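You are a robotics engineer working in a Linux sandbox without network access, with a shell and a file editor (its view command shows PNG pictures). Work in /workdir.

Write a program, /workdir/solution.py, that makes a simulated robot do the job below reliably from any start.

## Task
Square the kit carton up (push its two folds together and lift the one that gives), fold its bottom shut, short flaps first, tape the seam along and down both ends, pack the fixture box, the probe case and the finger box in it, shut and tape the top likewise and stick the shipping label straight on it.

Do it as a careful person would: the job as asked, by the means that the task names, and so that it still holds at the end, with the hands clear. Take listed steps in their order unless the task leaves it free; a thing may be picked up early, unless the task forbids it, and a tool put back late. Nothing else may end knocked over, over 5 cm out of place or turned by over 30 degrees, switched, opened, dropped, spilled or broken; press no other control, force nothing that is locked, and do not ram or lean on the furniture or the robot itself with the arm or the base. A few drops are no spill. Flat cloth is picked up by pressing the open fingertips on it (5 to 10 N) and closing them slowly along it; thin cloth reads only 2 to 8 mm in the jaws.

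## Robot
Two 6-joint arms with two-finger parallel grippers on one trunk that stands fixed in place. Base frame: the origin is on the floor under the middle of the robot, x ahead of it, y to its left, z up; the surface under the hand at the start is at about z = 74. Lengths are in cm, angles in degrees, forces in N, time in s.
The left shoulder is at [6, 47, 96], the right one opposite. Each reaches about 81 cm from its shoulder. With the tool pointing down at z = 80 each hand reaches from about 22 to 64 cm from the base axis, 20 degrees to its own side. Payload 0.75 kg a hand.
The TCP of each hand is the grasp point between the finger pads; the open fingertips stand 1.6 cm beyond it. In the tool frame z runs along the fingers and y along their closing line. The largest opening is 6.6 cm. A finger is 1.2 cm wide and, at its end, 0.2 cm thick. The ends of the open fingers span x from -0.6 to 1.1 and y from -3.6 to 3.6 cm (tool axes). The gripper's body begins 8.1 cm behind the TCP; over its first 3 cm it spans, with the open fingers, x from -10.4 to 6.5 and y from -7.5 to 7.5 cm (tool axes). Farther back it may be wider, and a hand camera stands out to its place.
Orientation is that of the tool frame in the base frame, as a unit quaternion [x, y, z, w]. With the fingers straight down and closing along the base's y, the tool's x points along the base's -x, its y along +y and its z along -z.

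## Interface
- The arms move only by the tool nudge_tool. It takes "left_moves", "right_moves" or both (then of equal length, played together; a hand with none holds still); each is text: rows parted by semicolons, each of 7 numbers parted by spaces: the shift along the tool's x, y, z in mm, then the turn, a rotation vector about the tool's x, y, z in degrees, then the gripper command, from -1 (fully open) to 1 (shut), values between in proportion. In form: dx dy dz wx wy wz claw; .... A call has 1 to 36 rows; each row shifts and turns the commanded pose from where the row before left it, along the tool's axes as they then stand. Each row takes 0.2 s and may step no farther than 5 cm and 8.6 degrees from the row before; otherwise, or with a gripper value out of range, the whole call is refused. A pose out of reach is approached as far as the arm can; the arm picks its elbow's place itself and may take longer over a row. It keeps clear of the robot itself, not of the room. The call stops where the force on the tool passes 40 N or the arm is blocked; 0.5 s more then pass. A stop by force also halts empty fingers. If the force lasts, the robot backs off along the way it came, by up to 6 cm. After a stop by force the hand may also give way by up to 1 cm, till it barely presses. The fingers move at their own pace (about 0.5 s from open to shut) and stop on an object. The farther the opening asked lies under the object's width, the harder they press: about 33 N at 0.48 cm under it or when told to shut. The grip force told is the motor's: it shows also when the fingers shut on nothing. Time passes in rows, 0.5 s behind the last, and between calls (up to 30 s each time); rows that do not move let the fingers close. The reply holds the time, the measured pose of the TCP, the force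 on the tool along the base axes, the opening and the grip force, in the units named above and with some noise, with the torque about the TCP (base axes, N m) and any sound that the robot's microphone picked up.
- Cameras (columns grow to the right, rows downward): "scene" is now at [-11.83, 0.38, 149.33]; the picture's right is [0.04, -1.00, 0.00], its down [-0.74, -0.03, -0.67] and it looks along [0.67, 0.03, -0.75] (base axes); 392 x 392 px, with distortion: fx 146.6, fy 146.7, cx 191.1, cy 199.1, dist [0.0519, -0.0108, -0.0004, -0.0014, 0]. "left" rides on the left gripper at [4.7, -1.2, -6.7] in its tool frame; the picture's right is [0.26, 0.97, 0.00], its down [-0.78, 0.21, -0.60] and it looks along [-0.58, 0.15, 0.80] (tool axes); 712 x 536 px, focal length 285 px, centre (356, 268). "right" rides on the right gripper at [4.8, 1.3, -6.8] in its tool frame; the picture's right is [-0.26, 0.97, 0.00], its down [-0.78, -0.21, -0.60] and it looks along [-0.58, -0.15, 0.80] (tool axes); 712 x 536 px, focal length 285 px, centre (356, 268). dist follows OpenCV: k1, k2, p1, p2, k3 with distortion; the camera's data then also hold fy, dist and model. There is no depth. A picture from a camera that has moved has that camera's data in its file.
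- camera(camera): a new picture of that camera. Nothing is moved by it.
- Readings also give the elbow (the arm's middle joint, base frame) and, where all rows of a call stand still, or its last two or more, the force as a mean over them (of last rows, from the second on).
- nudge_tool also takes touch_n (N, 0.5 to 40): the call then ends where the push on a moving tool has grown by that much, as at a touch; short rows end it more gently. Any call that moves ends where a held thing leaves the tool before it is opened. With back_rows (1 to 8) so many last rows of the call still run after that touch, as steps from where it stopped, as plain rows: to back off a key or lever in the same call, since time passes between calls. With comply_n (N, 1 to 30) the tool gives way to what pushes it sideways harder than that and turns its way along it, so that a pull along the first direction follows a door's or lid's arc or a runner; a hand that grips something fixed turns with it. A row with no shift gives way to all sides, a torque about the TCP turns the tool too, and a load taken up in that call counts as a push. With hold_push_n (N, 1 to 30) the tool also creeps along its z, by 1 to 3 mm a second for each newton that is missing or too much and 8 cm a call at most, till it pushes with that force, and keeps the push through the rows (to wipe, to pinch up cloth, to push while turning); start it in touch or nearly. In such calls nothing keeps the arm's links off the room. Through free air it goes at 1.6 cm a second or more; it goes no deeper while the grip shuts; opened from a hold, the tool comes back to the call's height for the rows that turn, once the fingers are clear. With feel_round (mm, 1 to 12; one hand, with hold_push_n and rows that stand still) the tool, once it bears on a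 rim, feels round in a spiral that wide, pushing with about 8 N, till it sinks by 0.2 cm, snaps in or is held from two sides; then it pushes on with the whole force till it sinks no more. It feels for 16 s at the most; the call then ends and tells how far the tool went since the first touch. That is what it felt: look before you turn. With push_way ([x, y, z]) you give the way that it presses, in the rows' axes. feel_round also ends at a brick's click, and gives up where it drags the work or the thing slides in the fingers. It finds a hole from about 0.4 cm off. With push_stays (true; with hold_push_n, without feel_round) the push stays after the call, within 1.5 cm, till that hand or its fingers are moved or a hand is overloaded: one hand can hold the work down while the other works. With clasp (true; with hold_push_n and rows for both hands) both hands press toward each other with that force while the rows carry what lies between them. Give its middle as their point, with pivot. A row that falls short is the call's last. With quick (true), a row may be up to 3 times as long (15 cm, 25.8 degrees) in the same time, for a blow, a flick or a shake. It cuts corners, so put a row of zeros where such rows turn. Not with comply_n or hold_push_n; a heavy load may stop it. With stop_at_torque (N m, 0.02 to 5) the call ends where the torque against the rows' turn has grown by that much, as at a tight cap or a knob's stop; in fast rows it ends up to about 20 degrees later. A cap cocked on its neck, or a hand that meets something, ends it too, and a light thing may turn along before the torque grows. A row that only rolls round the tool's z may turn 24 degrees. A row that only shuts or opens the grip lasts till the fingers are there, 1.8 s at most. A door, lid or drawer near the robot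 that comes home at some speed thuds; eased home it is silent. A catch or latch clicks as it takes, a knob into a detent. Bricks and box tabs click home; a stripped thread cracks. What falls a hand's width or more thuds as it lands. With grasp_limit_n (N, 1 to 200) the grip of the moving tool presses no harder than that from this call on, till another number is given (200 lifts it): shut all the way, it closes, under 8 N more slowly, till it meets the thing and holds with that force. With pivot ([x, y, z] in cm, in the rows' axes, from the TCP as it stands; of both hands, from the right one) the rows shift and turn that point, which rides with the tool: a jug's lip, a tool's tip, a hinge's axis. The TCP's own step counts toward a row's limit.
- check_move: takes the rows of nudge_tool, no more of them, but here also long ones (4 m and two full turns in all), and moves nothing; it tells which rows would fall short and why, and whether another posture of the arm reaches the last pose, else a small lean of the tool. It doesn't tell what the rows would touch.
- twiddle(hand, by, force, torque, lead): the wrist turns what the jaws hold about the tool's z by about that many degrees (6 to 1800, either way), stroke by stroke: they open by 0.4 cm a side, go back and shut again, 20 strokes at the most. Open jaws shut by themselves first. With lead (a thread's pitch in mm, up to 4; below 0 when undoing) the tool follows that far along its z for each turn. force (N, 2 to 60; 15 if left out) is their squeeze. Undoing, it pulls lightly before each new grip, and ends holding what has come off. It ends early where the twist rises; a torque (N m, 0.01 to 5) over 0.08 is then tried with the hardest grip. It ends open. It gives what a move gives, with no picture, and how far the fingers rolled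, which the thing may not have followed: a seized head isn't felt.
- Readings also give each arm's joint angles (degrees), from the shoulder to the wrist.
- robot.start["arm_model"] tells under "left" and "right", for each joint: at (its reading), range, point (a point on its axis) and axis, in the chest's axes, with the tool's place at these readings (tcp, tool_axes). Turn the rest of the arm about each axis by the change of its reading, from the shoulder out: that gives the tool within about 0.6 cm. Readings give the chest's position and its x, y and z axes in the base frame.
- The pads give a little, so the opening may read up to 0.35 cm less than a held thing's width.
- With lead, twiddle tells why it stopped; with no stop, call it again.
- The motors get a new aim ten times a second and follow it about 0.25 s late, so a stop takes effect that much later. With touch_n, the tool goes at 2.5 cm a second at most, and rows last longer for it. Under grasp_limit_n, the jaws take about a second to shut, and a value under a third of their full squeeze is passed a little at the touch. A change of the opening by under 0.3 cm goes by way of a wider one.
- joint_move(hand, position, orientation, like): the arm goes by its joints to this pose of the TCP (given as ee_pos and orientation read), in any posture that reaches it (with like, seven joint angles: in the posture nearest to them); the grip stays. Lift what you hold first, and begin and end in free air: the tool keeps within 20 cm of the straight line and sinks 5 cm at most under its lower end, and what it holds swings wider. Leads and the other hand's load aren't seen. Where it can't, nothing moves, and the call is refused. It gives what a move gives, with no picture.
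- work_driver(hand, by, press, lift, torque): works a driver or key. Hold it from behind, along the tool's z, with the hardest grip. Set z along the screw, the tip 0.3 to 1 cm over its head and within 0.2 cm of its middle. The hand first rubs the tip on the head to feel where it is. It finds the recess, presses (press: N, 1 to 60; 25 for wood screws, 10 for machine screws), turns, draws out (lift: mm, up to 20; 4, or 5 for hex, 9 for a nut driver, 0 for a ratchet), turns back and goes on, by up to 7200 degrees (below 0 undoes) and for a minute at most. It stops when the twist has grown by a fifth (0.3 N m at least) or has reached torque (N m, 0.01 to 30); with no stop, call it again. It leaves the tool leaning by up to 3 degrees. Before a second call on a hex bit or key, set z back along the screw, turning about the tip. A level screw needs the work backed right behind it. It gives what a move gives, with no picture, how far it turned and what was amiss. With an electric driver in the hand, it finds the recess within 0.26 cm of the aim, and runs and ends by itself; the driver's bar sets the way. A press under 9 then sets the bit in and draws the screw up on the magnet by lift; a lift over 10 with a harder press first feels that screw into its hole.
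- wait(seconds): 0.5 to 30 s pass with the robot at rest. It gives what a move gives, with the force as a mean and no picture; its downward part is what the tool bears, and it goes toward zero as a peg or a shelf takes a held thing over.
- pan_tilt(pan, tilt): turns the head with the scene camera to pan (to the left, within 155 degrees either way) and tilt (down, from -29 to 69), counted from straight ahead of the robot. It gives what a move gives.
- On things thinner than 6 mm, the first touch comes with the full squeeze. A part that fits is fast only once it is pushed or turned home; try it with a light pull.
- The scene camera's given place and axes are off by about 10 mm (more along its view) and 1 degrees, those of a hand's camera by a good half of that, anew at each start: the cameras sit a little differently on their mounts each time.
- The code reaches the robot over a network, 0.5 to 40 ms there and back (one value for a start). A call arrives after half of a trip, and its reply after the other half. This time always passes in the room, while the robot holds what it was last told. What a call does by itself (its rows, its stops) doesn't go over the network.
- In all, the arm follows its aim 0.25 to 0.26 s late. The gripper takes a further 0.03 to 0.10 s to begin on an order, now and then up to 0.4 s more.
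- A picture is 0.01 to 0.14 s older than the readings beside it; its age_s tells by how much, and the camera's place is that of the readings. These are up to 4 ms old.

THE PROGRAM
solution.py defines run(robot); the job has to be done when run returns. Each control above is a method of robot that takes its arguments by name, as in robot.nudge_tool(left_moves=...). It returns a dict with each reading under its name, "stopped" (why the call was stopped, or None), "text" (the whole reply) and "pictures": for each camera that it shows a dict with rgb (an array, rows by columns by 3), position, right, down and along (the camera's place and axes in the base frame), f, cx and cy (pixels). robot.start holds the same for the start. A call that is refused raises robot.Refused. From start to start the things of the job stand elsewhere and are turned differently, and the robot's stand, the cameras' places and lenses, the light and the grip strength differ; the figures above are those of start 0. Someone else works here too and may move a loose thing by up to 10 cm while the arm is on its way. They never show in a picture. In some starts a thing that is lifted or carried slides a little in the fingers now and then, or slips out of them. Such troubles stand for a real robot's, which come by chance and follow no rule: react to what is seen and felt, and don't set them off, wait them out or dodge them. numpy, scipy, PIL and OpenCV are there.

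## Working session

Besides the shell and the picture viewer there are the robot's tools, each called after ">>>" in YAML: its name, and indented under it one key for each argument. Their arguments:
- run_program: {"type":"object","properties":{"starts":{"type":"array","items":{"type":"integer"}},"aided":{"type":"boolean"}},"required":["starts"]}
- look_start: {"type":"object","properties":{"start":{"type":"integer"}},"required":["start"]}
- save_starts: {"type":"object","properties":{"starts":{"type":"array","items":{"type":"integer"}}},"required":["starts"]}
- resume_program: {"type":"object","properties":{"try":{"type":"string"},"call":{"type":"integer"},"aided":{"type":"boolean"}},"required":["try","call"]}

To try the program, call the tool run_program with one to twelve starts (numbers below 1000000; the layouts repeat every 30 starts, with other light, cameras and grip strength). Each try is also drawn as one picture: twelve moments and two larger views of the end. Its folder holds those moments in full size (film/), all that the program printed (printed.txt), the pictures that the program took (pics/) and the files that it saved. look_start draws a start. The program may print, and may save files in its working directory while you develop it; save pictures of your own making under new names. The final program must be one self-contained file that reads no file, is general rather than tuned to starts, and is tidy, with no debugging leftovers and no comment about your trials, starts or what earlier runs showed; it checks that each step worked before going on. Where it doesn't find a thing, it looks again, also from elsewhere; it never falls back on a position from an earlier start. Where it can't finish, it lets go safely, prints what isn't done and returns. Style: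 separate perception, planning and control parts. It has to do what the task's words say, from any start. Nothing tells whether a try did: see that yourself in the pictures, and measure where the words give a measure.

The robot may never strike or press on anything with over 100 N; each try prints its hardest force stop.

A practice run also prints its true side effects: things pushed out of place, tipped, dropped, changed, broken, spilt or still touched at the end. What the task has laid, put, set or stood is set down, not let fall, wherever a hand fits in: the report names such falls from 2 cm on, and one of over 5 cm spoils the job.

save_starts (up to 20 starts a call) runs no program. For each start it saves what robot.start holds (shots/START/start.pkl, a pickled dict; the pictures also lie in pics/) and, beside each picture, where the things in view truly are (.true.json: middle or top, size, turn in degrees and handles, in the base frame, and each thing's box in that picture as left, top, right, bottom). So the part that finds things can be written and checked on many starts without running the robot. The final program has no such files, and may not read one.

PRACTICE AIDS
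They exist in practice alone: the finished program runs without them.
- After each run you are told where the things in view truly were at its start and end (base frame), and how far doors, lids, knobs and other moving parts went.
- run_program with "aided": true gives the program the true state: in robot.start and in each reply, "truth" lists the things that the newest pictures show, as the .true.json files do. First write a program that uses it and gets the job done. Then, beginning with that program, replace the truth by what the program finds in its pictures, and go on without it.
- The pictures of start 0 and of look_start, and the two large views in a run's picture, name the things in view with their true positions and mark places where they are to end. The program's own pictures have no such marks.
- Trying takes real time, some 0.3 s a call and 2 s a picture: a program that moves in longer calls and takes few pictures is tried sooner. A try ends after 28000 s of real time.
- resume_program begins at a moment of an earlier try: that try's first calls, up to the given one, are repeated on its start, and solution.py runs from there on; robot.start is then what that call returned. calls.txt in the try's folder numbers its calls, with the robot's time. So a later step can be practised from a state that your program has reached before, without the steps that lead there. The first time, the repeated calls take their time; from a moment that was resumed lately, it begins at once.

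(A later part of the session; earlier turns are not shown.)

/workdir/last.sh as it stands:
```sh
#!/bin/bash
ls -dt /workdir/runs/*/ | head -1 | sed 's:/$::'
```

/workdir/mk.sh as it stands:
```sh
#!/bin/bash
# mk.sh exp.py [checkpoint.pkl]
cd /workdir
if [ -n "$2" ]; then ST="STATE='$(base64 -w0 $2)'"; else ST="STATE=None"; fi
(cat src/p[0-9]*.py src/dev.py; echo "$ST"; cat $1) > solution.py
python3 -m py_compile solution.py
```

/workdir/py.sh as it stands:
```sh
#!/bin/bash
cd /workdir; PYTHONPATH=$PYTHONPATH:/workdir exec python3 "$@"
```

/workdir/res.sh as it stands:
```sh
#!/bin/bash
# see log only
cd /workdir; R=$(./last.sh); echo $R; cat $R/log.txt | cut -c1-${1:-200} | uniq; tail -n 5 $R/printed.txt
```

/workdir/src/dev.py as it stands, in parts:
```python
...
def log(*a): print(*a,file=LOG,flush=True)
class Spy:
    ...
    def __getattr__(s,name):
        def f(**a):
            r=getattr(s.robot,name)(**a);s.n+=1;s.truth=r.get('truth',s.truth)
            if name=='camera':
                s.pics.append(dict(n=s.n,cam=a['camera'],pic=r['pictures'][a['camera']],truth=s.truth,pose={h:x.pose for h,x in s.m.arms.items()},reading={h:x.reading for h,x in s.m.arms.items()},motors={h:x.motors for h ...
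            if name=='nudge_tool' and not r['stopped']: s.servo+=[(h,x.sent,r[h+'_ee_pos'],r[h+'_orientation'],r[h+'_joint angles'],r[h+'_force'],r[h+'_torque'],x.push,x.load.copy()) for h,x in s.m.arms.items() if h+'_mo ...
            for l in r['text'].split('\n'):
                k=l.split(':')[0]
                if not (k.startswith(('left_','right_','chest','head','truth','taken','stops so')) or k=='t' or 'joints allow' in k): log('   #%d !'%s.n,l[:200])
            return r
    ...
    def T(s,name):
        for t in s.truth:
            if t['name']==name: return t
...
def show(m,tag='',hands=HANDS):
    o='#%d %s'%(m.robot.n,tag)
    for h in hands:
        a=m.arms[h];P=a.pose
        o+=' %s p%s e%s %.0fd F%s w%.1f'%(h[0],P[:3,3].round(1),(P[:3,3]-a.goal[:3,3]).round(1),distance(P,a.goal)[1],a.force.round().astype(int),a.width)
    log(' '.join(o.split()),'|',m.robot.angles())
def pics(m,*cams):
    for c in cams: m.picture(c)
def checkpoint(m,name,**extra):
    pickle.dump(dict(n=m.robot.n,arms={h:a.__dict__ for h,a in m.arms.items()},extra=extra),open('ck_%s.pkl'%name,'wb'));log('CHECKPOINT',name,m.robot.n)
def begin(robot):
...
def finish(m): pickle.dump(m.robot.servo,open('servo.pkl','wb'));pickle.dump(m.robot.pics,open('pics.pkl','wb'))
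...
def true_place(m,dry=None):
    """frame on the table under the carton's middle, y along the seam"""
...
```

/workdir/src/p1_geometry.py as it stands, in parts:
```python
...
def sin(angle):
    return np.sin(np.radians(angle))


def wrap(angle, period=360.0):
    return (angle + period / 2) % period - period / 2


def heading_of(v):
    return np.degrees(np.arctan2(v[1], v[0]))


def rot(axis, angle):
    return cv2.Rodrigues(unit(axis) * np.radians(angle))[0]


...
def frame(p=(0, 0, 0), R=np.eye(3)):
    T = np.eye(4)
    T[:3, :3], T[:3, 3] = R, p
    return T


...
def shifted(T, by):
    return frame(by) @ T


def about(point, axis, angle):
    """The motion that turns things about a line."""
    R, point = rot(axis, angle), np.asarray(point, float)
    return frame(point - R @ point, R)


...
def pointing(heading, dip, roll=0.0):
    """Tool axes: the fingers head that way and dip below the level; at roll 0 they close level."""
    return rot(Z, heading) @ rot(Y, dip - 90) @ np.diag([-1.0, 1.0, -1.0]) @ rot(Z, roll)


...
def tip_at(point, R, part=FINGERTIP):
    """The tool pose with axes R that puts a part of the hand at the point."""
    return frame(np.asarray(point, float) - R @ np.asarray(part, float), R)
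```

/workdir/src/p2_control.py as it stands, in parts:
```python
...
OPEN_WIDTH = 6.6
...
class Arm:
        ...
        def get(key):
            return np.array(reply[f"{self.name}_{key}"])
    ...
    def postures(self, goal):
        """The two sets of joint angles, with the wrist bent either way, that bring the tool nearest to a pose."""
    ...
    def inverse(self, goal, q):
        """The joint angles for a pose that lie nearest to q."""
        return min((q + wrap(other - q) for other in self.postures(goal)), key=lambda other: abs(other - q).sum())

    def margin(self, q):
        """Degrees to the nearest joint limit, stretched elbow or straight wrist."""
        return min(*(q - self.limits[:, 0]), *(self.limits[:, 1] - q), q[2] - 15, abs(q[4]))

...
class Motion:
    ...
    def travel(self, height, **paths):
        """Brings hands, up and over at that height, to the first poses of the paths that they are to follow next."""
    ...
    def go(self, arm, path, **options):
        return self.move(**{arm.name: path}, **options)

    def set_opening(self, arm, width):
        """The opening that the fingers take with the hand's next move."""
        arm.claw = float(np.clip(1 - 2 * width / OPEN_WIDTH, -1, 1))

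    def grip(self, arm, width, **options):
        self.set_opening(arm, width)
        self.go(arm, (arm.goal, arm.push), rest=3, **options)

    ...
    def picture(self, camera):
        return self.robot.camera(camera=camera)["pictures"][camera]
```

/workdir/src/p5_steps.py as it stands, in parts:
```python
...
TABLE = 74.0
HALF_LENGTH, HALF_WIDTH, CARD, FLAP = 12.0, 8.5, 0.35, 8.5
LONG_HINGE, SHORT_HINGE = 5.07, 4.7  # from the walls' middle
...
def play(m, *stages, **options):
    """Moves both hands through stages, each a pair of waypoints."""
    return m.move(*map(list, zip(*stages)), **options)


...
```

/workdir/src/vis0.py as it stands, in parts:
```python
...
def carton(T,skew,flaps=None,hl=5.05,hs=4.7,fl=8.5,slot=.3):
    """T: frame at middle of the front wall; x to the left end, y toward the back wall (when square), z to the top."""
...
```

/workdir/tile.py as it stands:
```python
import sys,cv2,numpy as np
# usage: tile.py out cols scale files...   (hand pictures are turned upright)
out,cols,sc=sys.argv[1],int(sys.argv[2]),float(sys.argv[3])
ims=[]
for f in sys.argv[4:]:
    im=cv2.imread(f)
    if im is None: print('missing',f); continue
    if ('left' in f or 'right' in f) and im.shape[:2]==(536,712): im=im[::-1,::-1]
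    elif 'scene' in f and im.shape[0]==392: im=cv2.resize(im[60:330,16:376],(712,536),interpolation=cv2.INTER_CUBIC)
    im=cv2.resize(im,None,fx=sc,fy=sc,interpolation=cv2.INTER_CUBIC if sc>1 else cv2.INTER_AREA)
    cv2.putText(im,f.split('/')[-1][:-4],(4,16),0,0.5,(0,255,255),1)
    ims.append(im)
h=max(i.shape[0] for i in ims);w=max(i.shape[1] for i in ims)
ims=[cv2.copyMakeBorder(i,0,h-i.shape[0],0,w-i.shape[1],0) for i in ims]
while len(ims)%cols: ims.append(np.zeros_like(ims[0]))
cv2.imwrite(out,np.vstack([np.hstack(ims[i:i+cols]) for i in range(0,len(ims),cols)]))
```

View /workdir/v/a.png

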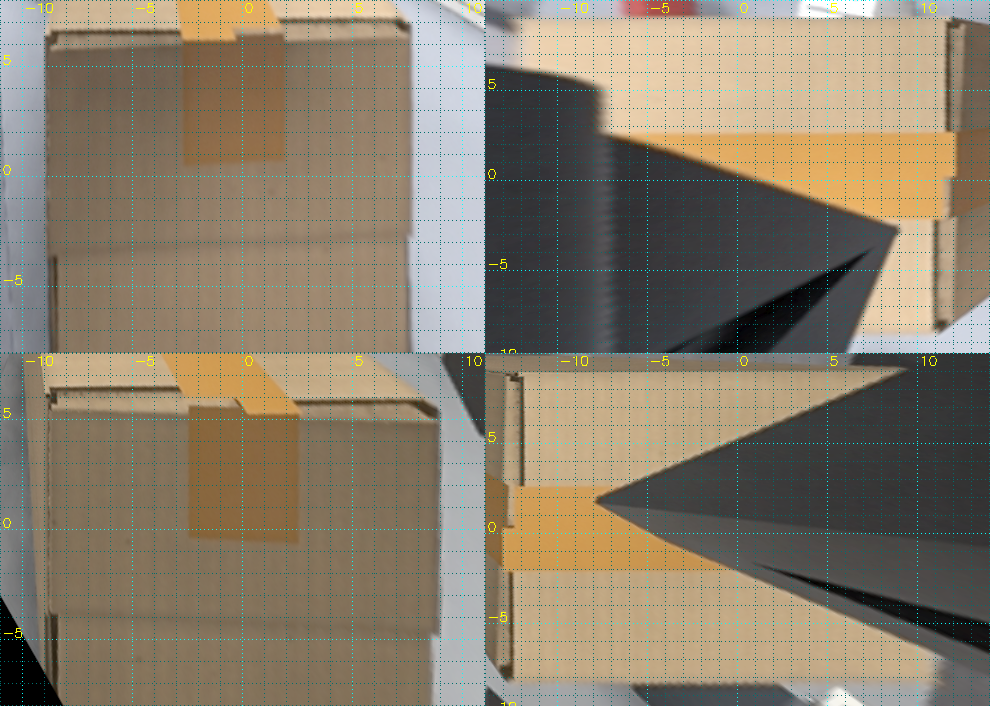

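```bash
cd /workdir && cat >> lib.py <<'E'
import json
def truth(n):
    D={}
    for f in glob.glob('/workdir/shots/%d/pics/*.true.json'%n):
        d=json.load(open(f));D.update({t['name']:t for t in (d if isinstance(d,list) else d['things'])})
    return D
E
cat > /tmp/t.py <<'E'
from lib import *
D=truth(0)
for k in ('fixture box','shipping label','label feeder','probe case'): print(D[k])
for n in range(30):
    D=truth(n);o='%2d'%n
    for k,s in (('fixture box',1),('probe case',1),('finger box',-1),('shipping label',1),('label feeder',1)):
        t=D.get(k)
        if not t: o+=' | -----';continue
        d=np.array(t['centre'][:2])-[6,47*s];o+=' | %4.0f %4.0f r%3.0f yaw%5.0f rel%4.0f'%(*t['centre'][:2],np.linalg.norm(d),t['yaw'],wrap(t['yaw']-heading_of(d),180)) if k[0]!='l' else ' | %4.0f %4.0f'%tuple(t['centre'][:2])
    print(o)
E
./py.sh /tmp/t.py
```

```text
{'name': 'fixture box', 'centre': [37.5, 27.2, 76.2], 'size': [9.5, 5.5, 4.5], 'yaw': -162.0, 'tilt': 0, 'foot_top_z': [74.0, 78.5], 'box': [326, 86, 393, 204]}
{'name': 'shipping label', 'centre': [60.7, 31.7, 81.5], 'size': [7.6, 11.4, 0.0], 'yaw': -107.0, 'tilt': 0, 'foot_top_z': [81.4, 81.6], 'box': [305, 311, 400, 380]}
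{'name': 'label feeder', 'centre': [63.2, 30.9, 77.7], 'size': [12.0, 11.8, 7.5], 'yaw': -107.0, 'tilt': 0, 'foot_top_z': [74.0, 81.5], 'box': [283, 285, 398, 392]}
{'name': 'probe case', 'centre': [48.6, 27.9, 75.4], 'size': [10.5, 4.2, 2.8], 'yaw': -80.0, 'tilt': 0, 'foot_top_z': [74.0, 76.8], 'box': [298, 219, 389, 262]}
 0 |   38   27 r 37 yaw -162 rel  50 |   49   28 r 47 yaw  -80 rel -56 |   36  -30 r 34 yaw  -81 rel  69 |   61   32 r 57 yaw -107 rel  89 |   63   31
 1 |   30   26 r 32 yaw   98 rel -41 |   64   19 r 64 yaw  -93 rel -67 |   36  -32 r 33 yaw -115 rel  39 |   51   30 r 48 yaw  -88 rel -67 |   53   30
 2 |   34   25 r 36 yaw  -97 rel -60 |   43   36 r 39 yaw  -76 rel -59 |   31  -31 r 30 yaw  -71 rel  76 |   55   30 r 52 yaw -106 rel -87 |   58   30
 3 |   37   36 r 33 yaw  -64 rel -45 |   51   31 r 48 yaw   86 rel -74 |   36  -34 r 33 yaw  -88 rel  69 |   62   27 r 60 yaw -125 rel  75 |   64   25
 4 |   36   29 r 35 yaw  -59 rel -29 |   53   31 r 50 yaw -175 rel  24 |   36  -32 r 34 yaw  -88 rel  66 |   64   29 r 61 yaw  -95 rel -78 |   67   29
 5 |   46   30 r 44 yaw   93 rel -64 |   35   27 r 35 yaw -150 rel  65 |   40  -30 r 38 yaw  -97 rel  57 |   58   31 r 54 yaw  -79 rel -62 |   60   32
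 6 |   37   32 r 34 yaw   82 rel -73 |   49   26 r 47 yaw -110 rel -84 |   36  -42 r 30 yaw  -61 rel -70 |   60   26 r 57 yaw  -79 rel -58 |   62   27
 7 |   37   24 r 39 yaw   35 rel  71 |   49   35 r 45 yaw  172 rel   7 |   38  -31 r 35 yaw  -65 rel  89 |   66   28 r 63 yaw  -69 rel -51 |   68   29
 8 |   36   26 r 36 yaw -101 rel -66 |   47   32 r 44 yaw  -60 rel -40 |   35  -34 r 32 yaw -106 rel  49 |   59   26 r 57 yaw -114 rel  87 |   61   25
 9 |   34   31 r 32 yaw   97 rel -54 |   47   25 r 46 yaw -162 rel  46 |   32  -30 r 31 yaw  -98 rel  49 |   56   39 r 50 yaw  -90 rel -81 |   58   39
10 |   36   29 r 35 yaw  106 rel -43 |   33   42 r 28 yaw -151 rel  39 |   32  -30 r 31 yaw  -83 rel  63 |   59   31 r 56 yaw  -99 rel -82 |   62   30
11 |   31   37 r 27 yaw  -55 rel -32 |   44   29 r 42 yaw  118 rel -36 |   34  -34 r 31 yaw  -83 rel  71 |   61   26 r 58 yaw -114 rel  87 |   63   26
12 |   39   33 r 36 yaw   90 rel -67 |   48   25 r 48 yaw  -85 rel -57 |   40  -42 r 34 yaw  -85 rel  87 |   63   26 r 61 yaw  -68 rel -48 |   66   27
13 |   35   31 r 33 yaw   90 rel -62 |   47   33 r 44 yaw    7 rel  26 |   47  -32 r 44 yaw  -67 rel -87 |   61   27 r 58 yaw -114 rel  86 |   63   26
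14 |   35   25 r 36 yaw -106 rel -68 |   37   39 r 32 yaw   66 rel  80 |   28  -32 r 26 yaw  -82 rel  64 |   54   28 r 51 yaw -117 rel  84 |   56   27
15 |   39   32 r 36 yaw  -56 rel -32 |   49   29 r 46 yaw  -89 rel -66 |   35  -33 r 33 yaw  -97 rel  57 |   66   26 r 63 yaw  -62 rel -43 |   68   27
16 |   36   40 r 31 yaw  173 rel   6 |   41   27 r 40 yaw  -47 rel -18 |   30  -32 r 28 yaw  -86 rel  62 |   58   27 r 56 yaw  -61 rel -40 |   60   28
17 |   42   39 r 37 yaw  -72 rel -60 |   46   26 r 45 yaw  -51 rel -23 |   40  -34 r 37 yaw  -52 rel -72 |   64   26 r 61 yaw -113 rel  87 |   66   24
18 |   31   27 r 32 yaw -106 rel -68 |   45   30 r 43 yaw   15 rel  39 |   39  -32 r 37 yaw  -58 rel -83 |   61   27 r 58 yaw -109 rel -89 |   63   26
19 |   37   40 r 32 yaw -134 rel  58 |   44   26 r 43 yaw   88 rel -64 |   42  -31 r 39 yaw  -95 rel  60 |   59   28 r 56 yaw  -55 rel -36 |   61   30
20 |   33   29 r 33 yaw   71 rel -75 |   37   41 r 32 yaw -171 rel  21 |   30  -30 r 30 yaw  -81 rel  64 |   59   32 r 55 yaw  -56 rel -40 |   61   33
21 |   38   35 r 34 yaw -116 rel  85 |   50   28 r 49 yaw  -76 rel -53 |   35  -32 r 32 yaw  -86 rel  67 |   62   29 r 59 yaw  -59 rel -42 |   64   31
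22 |   38   34 r 34 yaw  -69 rel -47 |   51   23 r 51 yaw  -11 rel  18 |   37  -34 r 34 yaw  -65 rel -87 |   64   27 r 62 yaw -107 rel -88 |   67   26
23 |   36   26 r 37 yaw   68 rel -78 |   52   35 r 47 yaw   67 rel  82 |   34  -37 r 29 yaw  -86 rel  75 |   63   26 r 60 yaw  -83 rel -63 |   65   26
24 |   30   32 r 28 yaw  148 rel  -0 |   43   33 r 39 yaw  119 rel -40 |   31  -30 r 31 yaw  -89 rel  57 |   58   28 r 55 yaw -109 rel -89 |   61   27
25 |   28   34 r 25 yaw  169 rel  20 |   36   25 r 37 yaw  174 rel  31 |   24  -30 r 25 yaw  -84 rel  53 |   53   30 r 50 yaw -120 rel  79 |   55   29
26 |   34   30 r 33 yaw   59 rel  90 |   49   29 r 47 yaw  -79 rel -57 |   32  -30 r 31 yaw  -75 rel  72 |   64   29 r 60 yaw  -62 rel -45 |   66   31
27 |   32   40 r 27 yaw  -88 rel -73 |   44   34 r 40 yaw  -82 rel -63 |   28  -38 r 24 yaw  -84 rel  73 |   54   36 r 49 yaw -105 rel  88 |   56   36
28 |   39   27 r 39 yaw   40 rel  72 |   44   41 r 38 yaw -156 rel  32 |   37  -38 r 32 yaw  -63 rel -78 |   59   30 r 56 yaw  -73 rel -55 |   62   30
29 |   32   45 r 26 yaw  145 rel -30 |   47   31 r 44 yaw  -69 rel -48 |   31  -33 r 29 yaw  -84 rel  68 |   60   32 r 56 yaw -111 rel  84 |   62   31
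```

```bash
cd /workdir && cat > src/p7_pack.py <<'E'


FLOOR, RIM = 0.8, 5.2 + LONG_HINGE + FLAP  # heights in the upright carton
PACKING_PLACE = frame([38, 0, TABLE])


class Box:
    """A box to be packed: the hand that takes it, its size, and where its underside's middle goes in the carton."""

    def __init__(self, name, hand, size, berth, heading, dip, lean):
        self.name, self.hand, self.size = name, hand, np.array(size)
        self.grip = tip_at([0, 0, max(0.8, size[2] - 2.4)], pointing(0, dip))
        self.berth = frame(np.add(berth, size[1] / 2 * abs(sin(lean)) * Z), rot(Y, lean) @ rot(Z, heading))


BOXES = [Box("probe case", "left", (10.5, 4.2, 2.8), (-2.9, 0, FLOOR), -90, 80, 15),
         Box("finger box", "right", (8, 5, 3.4), (2.9, 0, FLOOR), 90, 80, -15),
         Box("fixture box", "left", (9.5, 5.5, 4.5), (2.4, 0, FLOOR + 3.4), 0, 72, 0)]


def spread_flaps(m, place, hinge):
    """Bends the long top flaps outward, out of the hands' way."""
    def hands(angle, radius=6.3, gap=0.0, moment=0.0):
        stage = []
        for side in (1, -1):
            turn = rot(Y, side * angle)
            point = [side * HALF_WIDTH, 0, hinge] + turn @ [-side * (0.5 + gap), 0, radius]
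            stage.append((place @ tip_at(point, pointing(-80 * side, 62)), place[:3, :3] @ turn @ X * side * moment / radius))
        return stage
    stages = [hands(0, 11, 2), hands(0, gap=2), hands(0, moment=10)] + [hands(a, moment=40) for a in (12, 25, 40)]
    stages += [hands(20), hands(10, gap=1.5), hands(0, 11, 2)]
    for arm in m.arms.values():
        m.set_opening(arm, 0)
    left, right = map(list, zip(*stages))
    m.travel(TABLE + hinge + 13, left=left, right=right)
    play(m, *stages[1:6], step=0.8)
    show(m, 'spread')
    play(m, *stages[6:], step=1.5)


def box_grasp(arm, box, foot):
    """The best pose from which to grip the box: from either end, and leaning sideways if it stands far off."""
    def merit(choice):
        flip, lean, pose = choice
        return min(15, max(min(arm.margin(q), arm.margin(arm.inverse(shifted(pose, 7 * Z), q)))
                           for q in arm.postures(pose) if q[4] > 0)) - abs(lean) / 2
    return max(((flip, lean, foot @ frame(R=rot(Z, flip)) @ about(box.size[2] / 2 * Z, X, lean) @ box.grip)
                for flip in (0, 180) for lean in (0, 8, -8, 16, -16)), key=merit)[2]


def pack_box(m, box, foot, place):
    arm = m.arms[box.hand]
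    grasp = box_grasp(arm, box, foot)
    m.set_opening(arm, OPEN_WIDTH)
    m.travel(TABLE + RIM + 6, **{arm.name: [shifted(grasp, 6 * Z), grasp]})
    m.go(arm, grasp, step=1)
    m.grip(arm, 0)
    show(m, 'gripped', [arm.name])
    down = place @ box.berth @ box.grip
    above = shifted(down, (TABLE + RIM + 5.5 - down[2, 3]) * Z)
    m.go(arm, shifted(grasp, 6 * Z), step=1.5)
    show(m, 'lifted', [arm.name])
    m.travel(above[2, 3], **{arm.name: [above, down]})
    m.go(arm, shifted(down, 2 * Z), step=1.5)
    m.go(arm, shifted(down, 0.1 * Z), step=0.5, rest=1)
    show(m, 'down', [arm.name])
    m.grip(arm, box.size[1] + 0.9)
    m.go(arm, shifted(down, 4 * Z), step=1)
    m.go(arm, above, step=2)
    show(m, 'out', [arm.name])
E
cat >> src/dev.py <<'E'
def true_foot(m,name):
    m.picture('scene');t=m.robot.T(name)
    if not t: t=dict(zip(('centre','yaw'),{'probe case':([48.6,27.9],-80),'finger box':([35.8,-29.9],-81),'fixture box':([37.5,27.2],-162)}[name]))
    return frame([*t['centre'][:2],74],rot(Z,t['yaw']))
def boxes(m): log('    ',[(n[:3],t['centre'],t['yaw'],t['tilt']) for n in ('probe case','finger box','fixture box') for t in [m.robot.T(n)] if t])
def park(m,arm): m.travel(100,**{arm.name:frame([32,arm.side*27,100],pointing(-arm.side*40,80))})
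E
cat > src/e24.py <<'E'
def run(robot):
    m=begin(robot);L,R=m.left,m.right;m.robot.verbose=0
    P=true_place(m,PACKING_PLACE)
    spread_flaps(m,P,5.2+LONG_HINGE);P=true_place(m,PACKING_PLACE);show(m,'open');log(P[:3])
    park(m,R)
    for b in BOXES:
        pack_box(m,b,true_foot(m,b.name),P);pics(m,b.hand);park(m,m.arms[b.hand]);P=true_place(m,PACKING_PLACE);boxes(m)
    checkpoint(m,'p')
    finish(m)
E
./mk.sh src/e24.py runs/050_start0/ck_y.pkl && python3 dry.py 0 v | tail -40
```

```text
   #174 !
   #175 !
   #176 !
   #177 !
#177 down r p[40.2 -0.3 78. ] e[-0. 0. -0.] 0d F[0 0 1] w0.0
   #178 !
   #179 !
   #180 !
#180 out r p[40.2 -0.3 98.3] e[-0. 0. -0.] 0d F[0 0 1] w5.9
   #181 !
   #182 !
   #183 !
   #184 !
     [('pro', [48.6, 27.9, 75.4], -80.0, 0), ('fin', [35.8, -29.9, 75.7], -81.0, 0), ('fix', [37.5, 27.2, 76.2], -162.0, 0)]
   #185 !
   #186 !
   #187 !
   #188 !
   #189 !
   #190 !
#190 gripped l p[38. 27.4 77.6] e[-0. -0. 0.] 0d F[0 1 0] w0.0
   #191 !
#191 lifted l p[38. 27.4 83.6] e[-0. -0. 0.] 0d F[0 1 0] w0.0
   #192 !
   #193 !
   #194 !
   #195 !
   #196 !
#196 down l p[39.9 0. 81.9] e[0. 0. 0.] 0d F[0 1 0] w0.0
   #197 !
   #198 !
   #199 !
#199 out l p[39.9 0. 98.3] e[0. 0. 0.] 0d F[0 1 0] w6.4
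   #200 !
   #201 !
   #202 !
   #203 !
     [('pro', [48.6, 27.9, 75.4], -80.0, 0), ('fin', [35.8, -29.9, 75.7], -81.0, 0), ('fix', [37.5, 27.2, 76.2], -162.0, 0)]
CHECKPOINT p 203
```

```bash
cd /workdir && sed -i "s/if not (k.startswith(('left_'/if l and not (k.startswith(('left_'/" src/dev.py && ./mk.sh src/e24.py runs/050_start0/ck_y.pkl && python3 dry.py 0 | tail -40
```

```text
   AUDIT #138 arms 2.6 apart
   AUDIT #139 arms 2.7 apart
   AUDIT #140 arms 2.7 apart
   AUDIT #141 arms 2.7 apart
   AUDIT #142 arms 2.7 apart
   AUDIT #143 arms 3.1 apart
   AUDIT #146 left margin 12 at [  46.   34.   58. -163.  -65.  142.] step 4
```

>>> resume_program:
  try: "050_start0"
  call: 135
  aided: true

```text
start 0: the program ran to its end; ended at 437 s after 92 calls; force stops 0; side effects: probe case was let fall 3 cm into its place; picture: runs/051_start0/film.png
truly, at the start (base frame, cm): kit carton middle [48.0, 3.5, 74.2], turned -90.0 degrees; fixture box middle [37.5, 27.2, 76.2], turned -162.0 degrees; kit carton inside top [43.5, 3.5, 82.8], turned -90.0 degrees; probe case middle [48.6, 27.9, 75.4], turned -80.0 degrees; finger box middle [35.8, -29.9, 75.7], turned -81.0 degrees; shipping label middle [60.7, 31.7, 81.5], turned -107.0 degrees; kit carton back bottom flap middle [38.6, -13.5, 75.2], turned to 0.0 degrees (shut 90.0, open 0.0); kit carton back wall middle [48.0, -13.5, 75.2], turned to 178.0 degrees (shut 90.0, open 0.0); kit carton front bottom flap middle [38.6, 3.5, 74.2], turned to 0.0 degrees (shut 90.0, open 0.0); kit carton left bottom flap middle [39.0, 7.0, 74.9], turned to 0.0 degrees (shut 90.0, open 0.0); kit carton left wall middle [48.0, 7.0, 74.9], turned to 2.0 degrees (shut 90.0, open 0.0); kit carton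 back top flap middle [57.4, -13.5, 75.2], turned to 0.0 degrees (shut 90.0, open 0.0); label feeder middle [63.2, 30.9, 77.7], turned -107.0 degrees; kit carton left top flap middle [57.0, 7.0, 74.9], turned to 0.0 degrees (shut 90.0, open 0.0); kit carton front top flap middle [57.4, 3.5, 74.2], turned to 0.0 degrees (shut 90.0, open 0.0); red tape gun middle [51.6, -42.4, 76.9], turned 26.0 degrees
truly, at the end (base frame, cm): kit carton middle [45.9, -0.8, 79.2], turned -95.0 degrees; fixture box middle [39.9, -0.8, 80.4], turned -4.0 degrees; probe case middle [48.6, 28.8, 75.4], turned -72.0 degrees; finger box middle [40.0, -1.1, 76.4], turned 84.0 degrees; shipping label middle [60.7, 31.7, 81.5], turned -107.0 degrees; kit carton right top flap middle [36.3, -12.6, 88.2], turned to -0.0 degrees (shut 90.0, open 0.0); kit carton left top flap middle [38.2, 11.7, 88.2], turned to 0.0 degrees (shut 90.0, open 0.0); kit carton right wall middle [36.3, -12.6, 79.2], turned to 87.7 degrees (shut 90.0, open 0.0); kit carton left wall middle [38.2, 11.7, 79.2], turned to 87.7 degrees (shut 90.0, open 0.0); kit carton back top flap middle [27.6, 0.0, 88.5], turned to -13.6 degrees (shut 90.0, open 0.0); kit carton right bottom flap middle [36.5, -8.3, 74.6], turned to 89.9 degrees (shut 90.0, open 0.0); kit carton front top flap middle [47.1, -0.9, 88.5], turned to -16.0 degrees (shut 90.0, open 0.0); kit carton left bottom flap middle [38.1, 7.4, 74.6], turned to 89.9 degrees (shut 90.0, open 0.0); kit carton back wall middle [28.6, -0.1, 79.2], turned to 92.3 degrees (shut 90.0, open 0.0); red tape gun middle [52.3, -42.2, 76.9], turned 26.0 degrees; kit carton back bottom flap middle [32.9, -0.4, 74.2], turned to 90.2 degrees (shut 90.0, open 0.0)
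truly, parts that move: kit carton back bottom flap turns from 90 (shut) to 0 (open) degrees: 0 at the start, 0 to 90.4 on the way, 90.2 at the end; kit carton back wall turns from 90 (shut) to 0 (open) degrees: 178 at the start, 92.3 to 178 on the way, 92.3 at the end; kit carton front bottom flap turns from 90 (shut) to 0 (open) degrees: 0 at the start, 0 to 90.3 on the way, 90.2 at the end; kit carton left bottom flap turns from 90 (shut) to 0 (open) degrees: 0 at the start, 0 to 92.4 on the way, 89.9 at the end; kit carton left wall turns from 90 (shut) to 0 (open) degrees: 2 at the start, 2 to 87.7 on the way, 87.7 at the end; kit carton back top flap turns from 90 (shut) to 0 (open) degrees: 0 at the start, -33.9 to 0 on the way, -13.6 at the end; kit carton left top flap turns from 90 (shut) to 0 (open) degrees: 0 at the start, 0 to 0 on the way, 0 at the end; kit carton front top flap turns from 90 (shut) to 0 (open) degrees: 0 at the start, -38 to 1.4 on the way, -16 at the end
```

```bash
cd /workdir && ./res.sh 230 | sed 's/bb=.*fb=[0-9.]*//; s/lb=[0-9.]* //; s/rb=[0-9.]* //'
```

```text
/workdir/runs/051_start0
   AUDIT #139 arms 2.6 apart
   AUDIT #140 arms 2.7 apart
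   AUDIT #141 arms 2.7 apart
   AUDIT #142 arms 2.7 apart
   AUDIT #143 arms 2.7 apart
   AUDIT #144 arms 2.7 apart
   AUDIT #145 arms 2.7 apart
#145 spread l p[49.5 -0. 91. ] e[-0.2 -0.4 0.2] 1d F[-13 5 4] w0.0 r p[25.8 -0.7 90.8] e[ 0.4 -0.4 -0.1] 1d F[9 7 3] w0.0 |  ft=-38.0 lw=87.7 c[45.9, -0.8, 79.2] y-93 t90
   AUDIT #146 arms 2.7 apart
#147 open l p[43.7 0.6 96.5] e[ 0.2 0. -0.2] 1d F[ 0 0 -3] w0.0 r p[31.5 -0.6 96.7] e[-0. -0. 0.] 0d F[ 0 0 -4] w0.0 |  ft=-16.0 lw=87.7 c[45.9, -0.8, 79.2] y-95 t90
[[ 1.    0.08  0.   37.25]
 [-0.08  1.    0.   -0.45]
 [ 0.    0.    1.   74.  ]]
   AUDIT #148 arms 2.7 apart
   AUDIT #149 arms 3.1 apart
#158 gripped l p[48.6 28.4 76.2] e[ 0.1 0.3 -0.2] 0d F[-3 1 4] w4.2 |  ft=-16.0 lw=87.7 c[45.9, -0.8, 79.2] y-95 t90
   #159 ! stopped in row 4 (left hand): the held thing left the tool; the commanded pose is now the measured one
#159 lifted l p[48.6 28.5 82.2] e[0. 0. 0.] 0d F[-2 1 0] w0.0 |  ft=-16.0 lw=87.7 c[45.9, -0.8, 79.2] y-95 t90
#168 down l p[35.3 0.1 77.8] e[0.3 0.1 0.1] 0d F[ 0 -2 3] w0.0 |  ft=-16.0 lw=87.7 c[45.9, -0.8, 79.2] y-95 t90
#171 out l p[35.2 0.1 98.3] e[0.2 0.1 0. ] 1d F[-9 12 -3] w5.1 |  ft=-16.0 lw=87.7 c[45.9, -0.8, 79.2] y-95 t90
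     [('pro', [48.6, 28.8, 75.4], -72.0, 0), ('fin', [35.8, -29.9, 75.7], -81.0, 0), ('fix', [37.5, 27.2, 76.2], -162.0, 0)]
#185 gripped r p[ 35.7 -29.7 76.4] e[-0.1 -0. -0.2] 0d F[1 1 3] w4.8 |  lw=87.7 c[45.9, -0.8, 79.2] y-95 t90
#186 lifted r p[ 35.7 -29.5 82.5] e[-0. 0.1 -0.1] 0d F[-1 -1 -5] w4.8 |  lw=87.7 c[45.9, -0.8, 79.2] y-95 t90
#193 down r p[39.7 -1. 78.3] e[ 0.2 -0.1 0.2] 0d F[1 1 4] w4.8 |  ft=-16.0 lw=87.7 c[45.9, -0.8, 79.2] y-95 t90
#196 out r p[39.6 -0.9 98. ] e[ 0.2 0. -0.2] 1d F[-1 0 -3] w5.9 |  ft=-16.0 lw=87.7 c[45.9, -0.8, 79.2] y-95 t90
     [('pro', [48.6, 28.8, 75.4], -72.0, 0), ('fin', [40.0, -1.1, 76.4], 84.0, 0), ('fix', [37.5, 27.2, 76.2], -162.0, 0)]
#209 gripped l p[37.8 27.2 77.5] e[-0.1 -0.1 -0.1] 1d F[5 0 6] w5.4 |  lw=87.7 c[45.9, -0.8, 79.2] y-95 t90
#210 lifted l p[37.8 27.3 83.4] e[-0.1 -0.1 -0.2] 1d F[-1 1 -6] w5.4 |  lw=87.7 c[45.9, -0.8, 79.2] y-95 t90
#218 down l p[39.4 -0.7 82. ] e[ 0.2 -0.1 0.1] 0d F[ 2 -1 1] w5.4 |  ft=-16.0 lw=87.7 c[45.9, -0.8, 79.2] y-95 t90
#221 out l p[39. -0.6 98.2] e[-0.1 -0. -0.1] 0d F[-5 9 -4] w6.4 |  ft=-16.0 lw=87.7 c[45.9, -0.8, 79.2] y-95 t90
     [('pro', [48.6, 28.8, 75.4], -72.0, 0), ('fin', [40.0, -1.1, 76.4], 84.0, 0), ('fix', [39.9, -0.8, 80.4], -4.0, 0)]
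CHECKPOINT p 227
```

```bash
cd /workdir && ls runs/051_start0/pics runs/051_start0/film && python3 tile.py v/a.png 3 0.6 runs/051_start0/pics/*_left.png runs/051_start0/pics/*_right.png $(ls runs/051_start0/film/*.png | sed -n '3,4p;12p')
```

```text
runs/051_start0/film:
00_165s.png
01_184s.png
02_208s.png
03_252s.png
04_285s.png
05_288s.png
06_306s.png
07_329s.png
08_356s.png
09_396s.png
10_419s.png
11_437s.png

runs/051_start0/pics:
170_scene.json
170_scene.png
171_scene.json
171_scene.png
183_scene.json
183_scene.png
187_scene.json
187_scene.png
210_left.json
210_left.png
217_scene.json
217_scene.png
218_scene.json
218_scene.png
236_right.json
236_right.png
241_scene.json
241_scene.png
242_scene.json
242_scene.png
262_left.json
262_left.png
267_scene.json
267_scene.png
```

View /workdir/v/a.png

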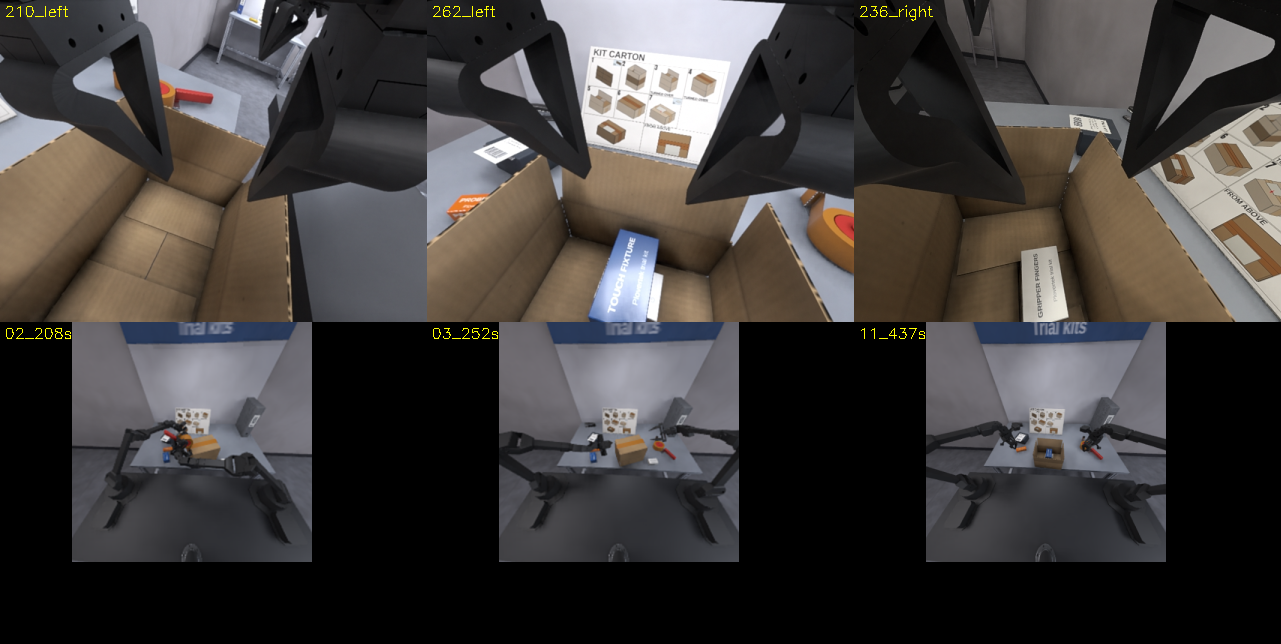

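```bash
cd /workdir && cat > src/e25.py <<'E'
def run(robot):
    m=begin(robot);L,R=m.left,m.right;m.robot.verbose=0
    P=true_place(m,PACKING_PLACE)
    spread_flaps(m,P,5.2+LONG_HINGE);P=true_place(m,PACKING_PLACE);show(m,'open');log(P[:3])
    park(m,R);checkpoint(m,'s')
    b=BOXES[0]
    for k in range(3):
        grasp=box_grasp(L,b,true_foot(m,b.name));m.set_opening(L,6.6)
        m.travel(90 if k else 99,left=[shifted(grasp,6*Z),grasp]);m.go(L,grasp,step=1);pics(m,'left');m.grip(L,0);pics(m,'left');show(m,'grip',['left']);log(m.reply['left_grasp_force']);boxes(m)
        for z in (1,2,4,6,10):
            ok=m.go(L,shifted(grasp,z*Z),step=1);show(m,'z%d'%z,['left']);boxes(m)
            if not ok: break
        if ok: m.go(L,grasp,step=1)
        m.grip(L,6.6);m.go(L,shifted(grasp,8*Z))
    finish(m)
E
./mk.sh src/e25.py runs/050_start0/ck_y.pkl
```

```text
(no output)
```

>>> resume_program:
  try: "050_start0"
  call: 135
  aided: true

```text
start 0: the program ran to its end; ended at 368 s after 66 calls; force stops 0; side effects: none; picture: runs/052_start0/film.png
truly, at the start (base frame, cm): kit carton middle [48.0, 3.5, 74.2], turned -90.0 degrees; fixture box middle [37.5, 27.2, 76.2], turned -162.0 degrees; kit carton inside top [43.5, 3.5, 82.8], turned -90.0 degrees; probe case middle [48.6, 27.9, 75.4], turned -80.0 degrees; finger box middle [35.8, -29.9, 75.7], turned -81.0 degrees; shipping label middle [60.7, 31.7, 81.5], turned -107.0 degrees; kit carton back bottom flap middle [38.6, -13.5, 75.2], turned to 0.0 degrees (shut 90.0, open 0.0); kit carton back wall middle [48.0, -13.5, 75.2], turned to 178.0 degrees (shut 90.0, open 0.0); kit carton front bottom flap middle [38.6, 3.5, 74.2], turned to 0.0 degrees (shut 90.0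, open 0.0); kit carton left bottom flap middle [39.0, 7.0, 74.9], turned to 0.0 degrees (shut 90.0, open 0.0); kit carton left wall middle [48.0, 7.0, 74.9], turned to 2.0 degrees (shut 90.0, open 0.0); kit carton back top flap middle [57.4, -13.5, 75.2], turned to 0.0 degrees (shut 90.0, open 0.0); label feeder middle [63.2, 30.9, 77.7], turned -107.0 degrees; kit carton left top flap middle [57.0, 7.0, 74.9], turned to 0.0 degrees (shut 90.0, open 0.0); kit carton front top flap middle [57.4, 3.5, 74.2], turned to 0.0 degrees (shut 90.0, open 0.0); red tape gun middle [51.6, -42.4, 76.9], turned 26.0 degrees
truly, at the end (base frame, cm): kit carton middle [45.7, -0.8, 79.2], turned -95.0 degrees; fixture box middle [37.5, 27.2, 76.2], turned -162.0 degrees; probe case middle [48.3, 27.8, 75.4], turned -77.0 degrees; finger box middle [35.8, -29.9, 75.7], turned -81.0 degrees; shipping label middle [60.7, 31.7, 81.5], turned -107.0 degrees; label feeder middle [63.2, 30.9, 77.7], turned -107.0 degrees; kit carton right top flap middle [36.0, -12.6, 88.2], turned to -0.0 degrees (shut 90.0, open 0.0); kit carton left top flap middle [38.0, 11.7, 88.2], turned to 0.0 degrees (shut 90.0, open 0.0); kit carton left wall middle [38.0, 11.7, 79.2], turned to 87.7 degrees (shut 90.0, open 0.0); kit carton left bottom flap middle [37.8, 7.4, 74.6], turned to 89.9 degrees (shut 90.0, open 0.0); kit carton right wall middle [35.9, -12.6, 79.2], turned to 87.7 degrees (shut 90.0, open 0.0); kit carton front top flap middle [46.8, -0.9, 88.5], turned to -15.4 degrees (shut 90.0, open 0.0); kit carton back top flap middle [27.3, 0.1, 88.5], turned to -13.0 degrees (shut 90.0, open 0.0); kit carton front bottom flap middle [41.3, -0.5, 74.2], turned to 90.2 degrees (shut 90.0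, open 0.0); kit carton right bottom flap middle [36.2, -8.2, 74.6], turned to 89.9 degrees (shut 90.0, open 0.0); kit carton back bottom flap middle [32.6, -0.4, 74.2], turned to 90.2 degrees (shut 90.0, open 0.0)
truly, parts that move: kit carton back bottom flap turns from 90 (shut) to 0 (open) degrees: 0 at the start, 0 to 90.2 on the way, 90.2 at the end; kit carton back wall turns from 90 (shut) to 0 (open) degrees: 178 at the start, 92.3 to 178 on the way, 92.3 at the end; kit carton front bottom flap turns from 90 (shut) to 0 (open) degrees: 0 at the start, 0 to 90.2 on the way, 90.2 at the end; kit carton left bottom flap turns from 90 (shut) to 0 (open) degrees: 0 at the start, 0 to 89.9 on the way, 89.9 at the end; kit carton left wall turns from 90 (shut) to 0 (open) degrees: 2 at the start, 2 to 87.7 on the way, 87.7 at the end; kit carton back top flap turns from 90 (shut) to 0 (open) degrees: 0 at the start, -32.4 to 0 on the way, -13 at the end; kit carton left top flap turns from 90 (shut) to 0 (open) degrees: 0 at the start, 0 to 0 on the way, 0 at the end; kit carton front top flap turns from 90 (shut) to 0 (open) degrees: 0 at the start, -36.9 to 0.8 on the way, -15.4 at the end
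```

```bash
cd /workdir && ./res.sh 230 | grep -v AUDIT| sed "s/|.*//; s/, ('fin.*//"
```

```text
/workdir/runs/052_start0
#144 spread l p[49.2 -0. 91. ] e[-0.5 -0.4 0.2] 1d F[-14 6 3] w0.0 r p[25.9 -0.7 90.6] e[ 0.5 -0.3 -0.2] 1d F[10 6 3] w0.0 
#146 open l p[43.4 0.6 96.6] e[-0.1 0.1 -0.1] 0d F[ 0 1 -4] w0.0 r p[31.7 -0.6 96.5] e[ 0.2 -0. -0.2] 0d F[ 0 -1 -4] w0.0 
[[ 1.    0.08  0.   37.  ]
 [-0.08  1.    0.   -0.4 ]
 [ 0.    0.    1.   74.  ]]
CHECKPOINT s 149
#158 grip l p[48.4 28.2 76.2] e[-0.2 -0. -0.1] 0d F[ 1 -1 4] w4.1 
33.1
     [('pro', [48.4, 27.9, 75.4], -80.0, 0)
#159 z1 l p[48.2 28.3 76.9] e[-0.3 0.1 -0.4] 0d F[ 7 0 -4] w4.1 
     [('pro', [48.3, 28.0, 76.1], -79.0, 0)
#160 z2 l p[47.9 28.4 77.8] e[-0.6 0.2 -0.6] 1d F[-1 1 -4] w4.1 
     [('pro', [48.0, 28.2, 76.9], -79.0, 1)
#161 z4 l p[48.4 28.2 80.1] e[-0.1 0.1 -0.3] 0d F[ 0 0 -5] w4.1 
     [('pro', [48.5, 28.0, 79.2], -80.0, 0)
#162 z6 l p[48.4 28.2 82.2] e[-0.1 0.1 -0.2] 0d F[ 0 0 -4] w4.1 
     [('pro', [48.5, 28.0, 81.3], -79.0, 0)
#163 z10 l p[48.4 28.3 86.2] e[-0.2 0.1 -0.2] 0d F[ 0 0 -6] w4.1 
     [('pro', [48.5, 28.1, 85.2], -79.0, 1)
   #164 ! heard: thud
   #164 ! stopped in row 9 (left hand): the held thing left the tool; the commanded pose is now the measured one
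#175 grip l p[48.2 28.2 76.3] e[-0. -0.1 -0.1] 0d F[-1 1 4] w4.1 
33.2
     [('pro', [48.3, 27.9, 75.4], -76.0, 0)
#176 z1 l p[47.8 28.3 76.9] e[-0.4 0. -0.5] 1d F[ 3 0 -5] w4.1 
     [('pro', [47.9, 28.1, 75.9], -76.0, 1)
#177 z2 l p[47.9 28.3 77.9] e[-0.4 0.1 -0.5] 1d F[ 0 0 -5] w4.1 
     [('pro', [47.9, 28.1, 76.9], -76.0, 1)
#178 z4 l p[48.1 28.2 80.1] e[-0.1 -0.1 -0.3] 0d F[-1 1 -5] w4.1 
     [('pro', [48.2, 28.0, 79.1], -76.0, 1)
#179 z6 l p[48.2 28.2 82.2] e[-0. -0.1 -0.2] 0d F[-1 0 -5] w4.1 
     [('pro', [48.3, 28.0, 81.2], -76.0, 0)
#180 z10 l p[48.2 28.2 86.1] e[-0.1 -0.1 -0.3] 0d F[-1 0 -4] w4.1 
     [('pro', [48.3, 28.0, 85.1], -76.0, 1)
#193 grip l p[48.2 28.1 76.6] e[-0.1 -0.1 0.3] 1d F[1 1 6] w4.1 
33.0
     [('pro', [48.3, 27.8, 75.4], -76.0, 0)
#194 z1 l p[47.9 28.2 77.2] e[-0.3 0. -0.2] 0d F[ 5 -1 -5] w4.1 
     [('pro', [48.0, 28.0, 75.9], -76.0, 1)
#195 z2 l p[47.9 28.3 78.2] e[-0.3 0.1 -0.2] 1d F[ 2 0 -4] w4.1 
     [('pro', [48.0, 28.1, 76.9], -76.0, 1)
#196 z4 l p[48.1 28.2 80.2] e[-0.2 -0. -0.2] 0d F[ 0 1 -4] w4.1 
     [('pro', [48.2, 28.0, 78.9], -76.0, 0)
#197 z6 l p[48. 28.2 82.2] e[-0.2 0. -0.2] 0d F[-1 1 -4] w4.1 
     [('pro', [48.2, 28.0, 80.9], -76.0, 0)
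#198 z10 l p[48.1 28.2 86.2] e[-0.1 0. -0.2] 0d F[ 0 2 -5] w4.1 
     [('pro', [48.2, 28.0, 84.9], -76.0, 1)
```

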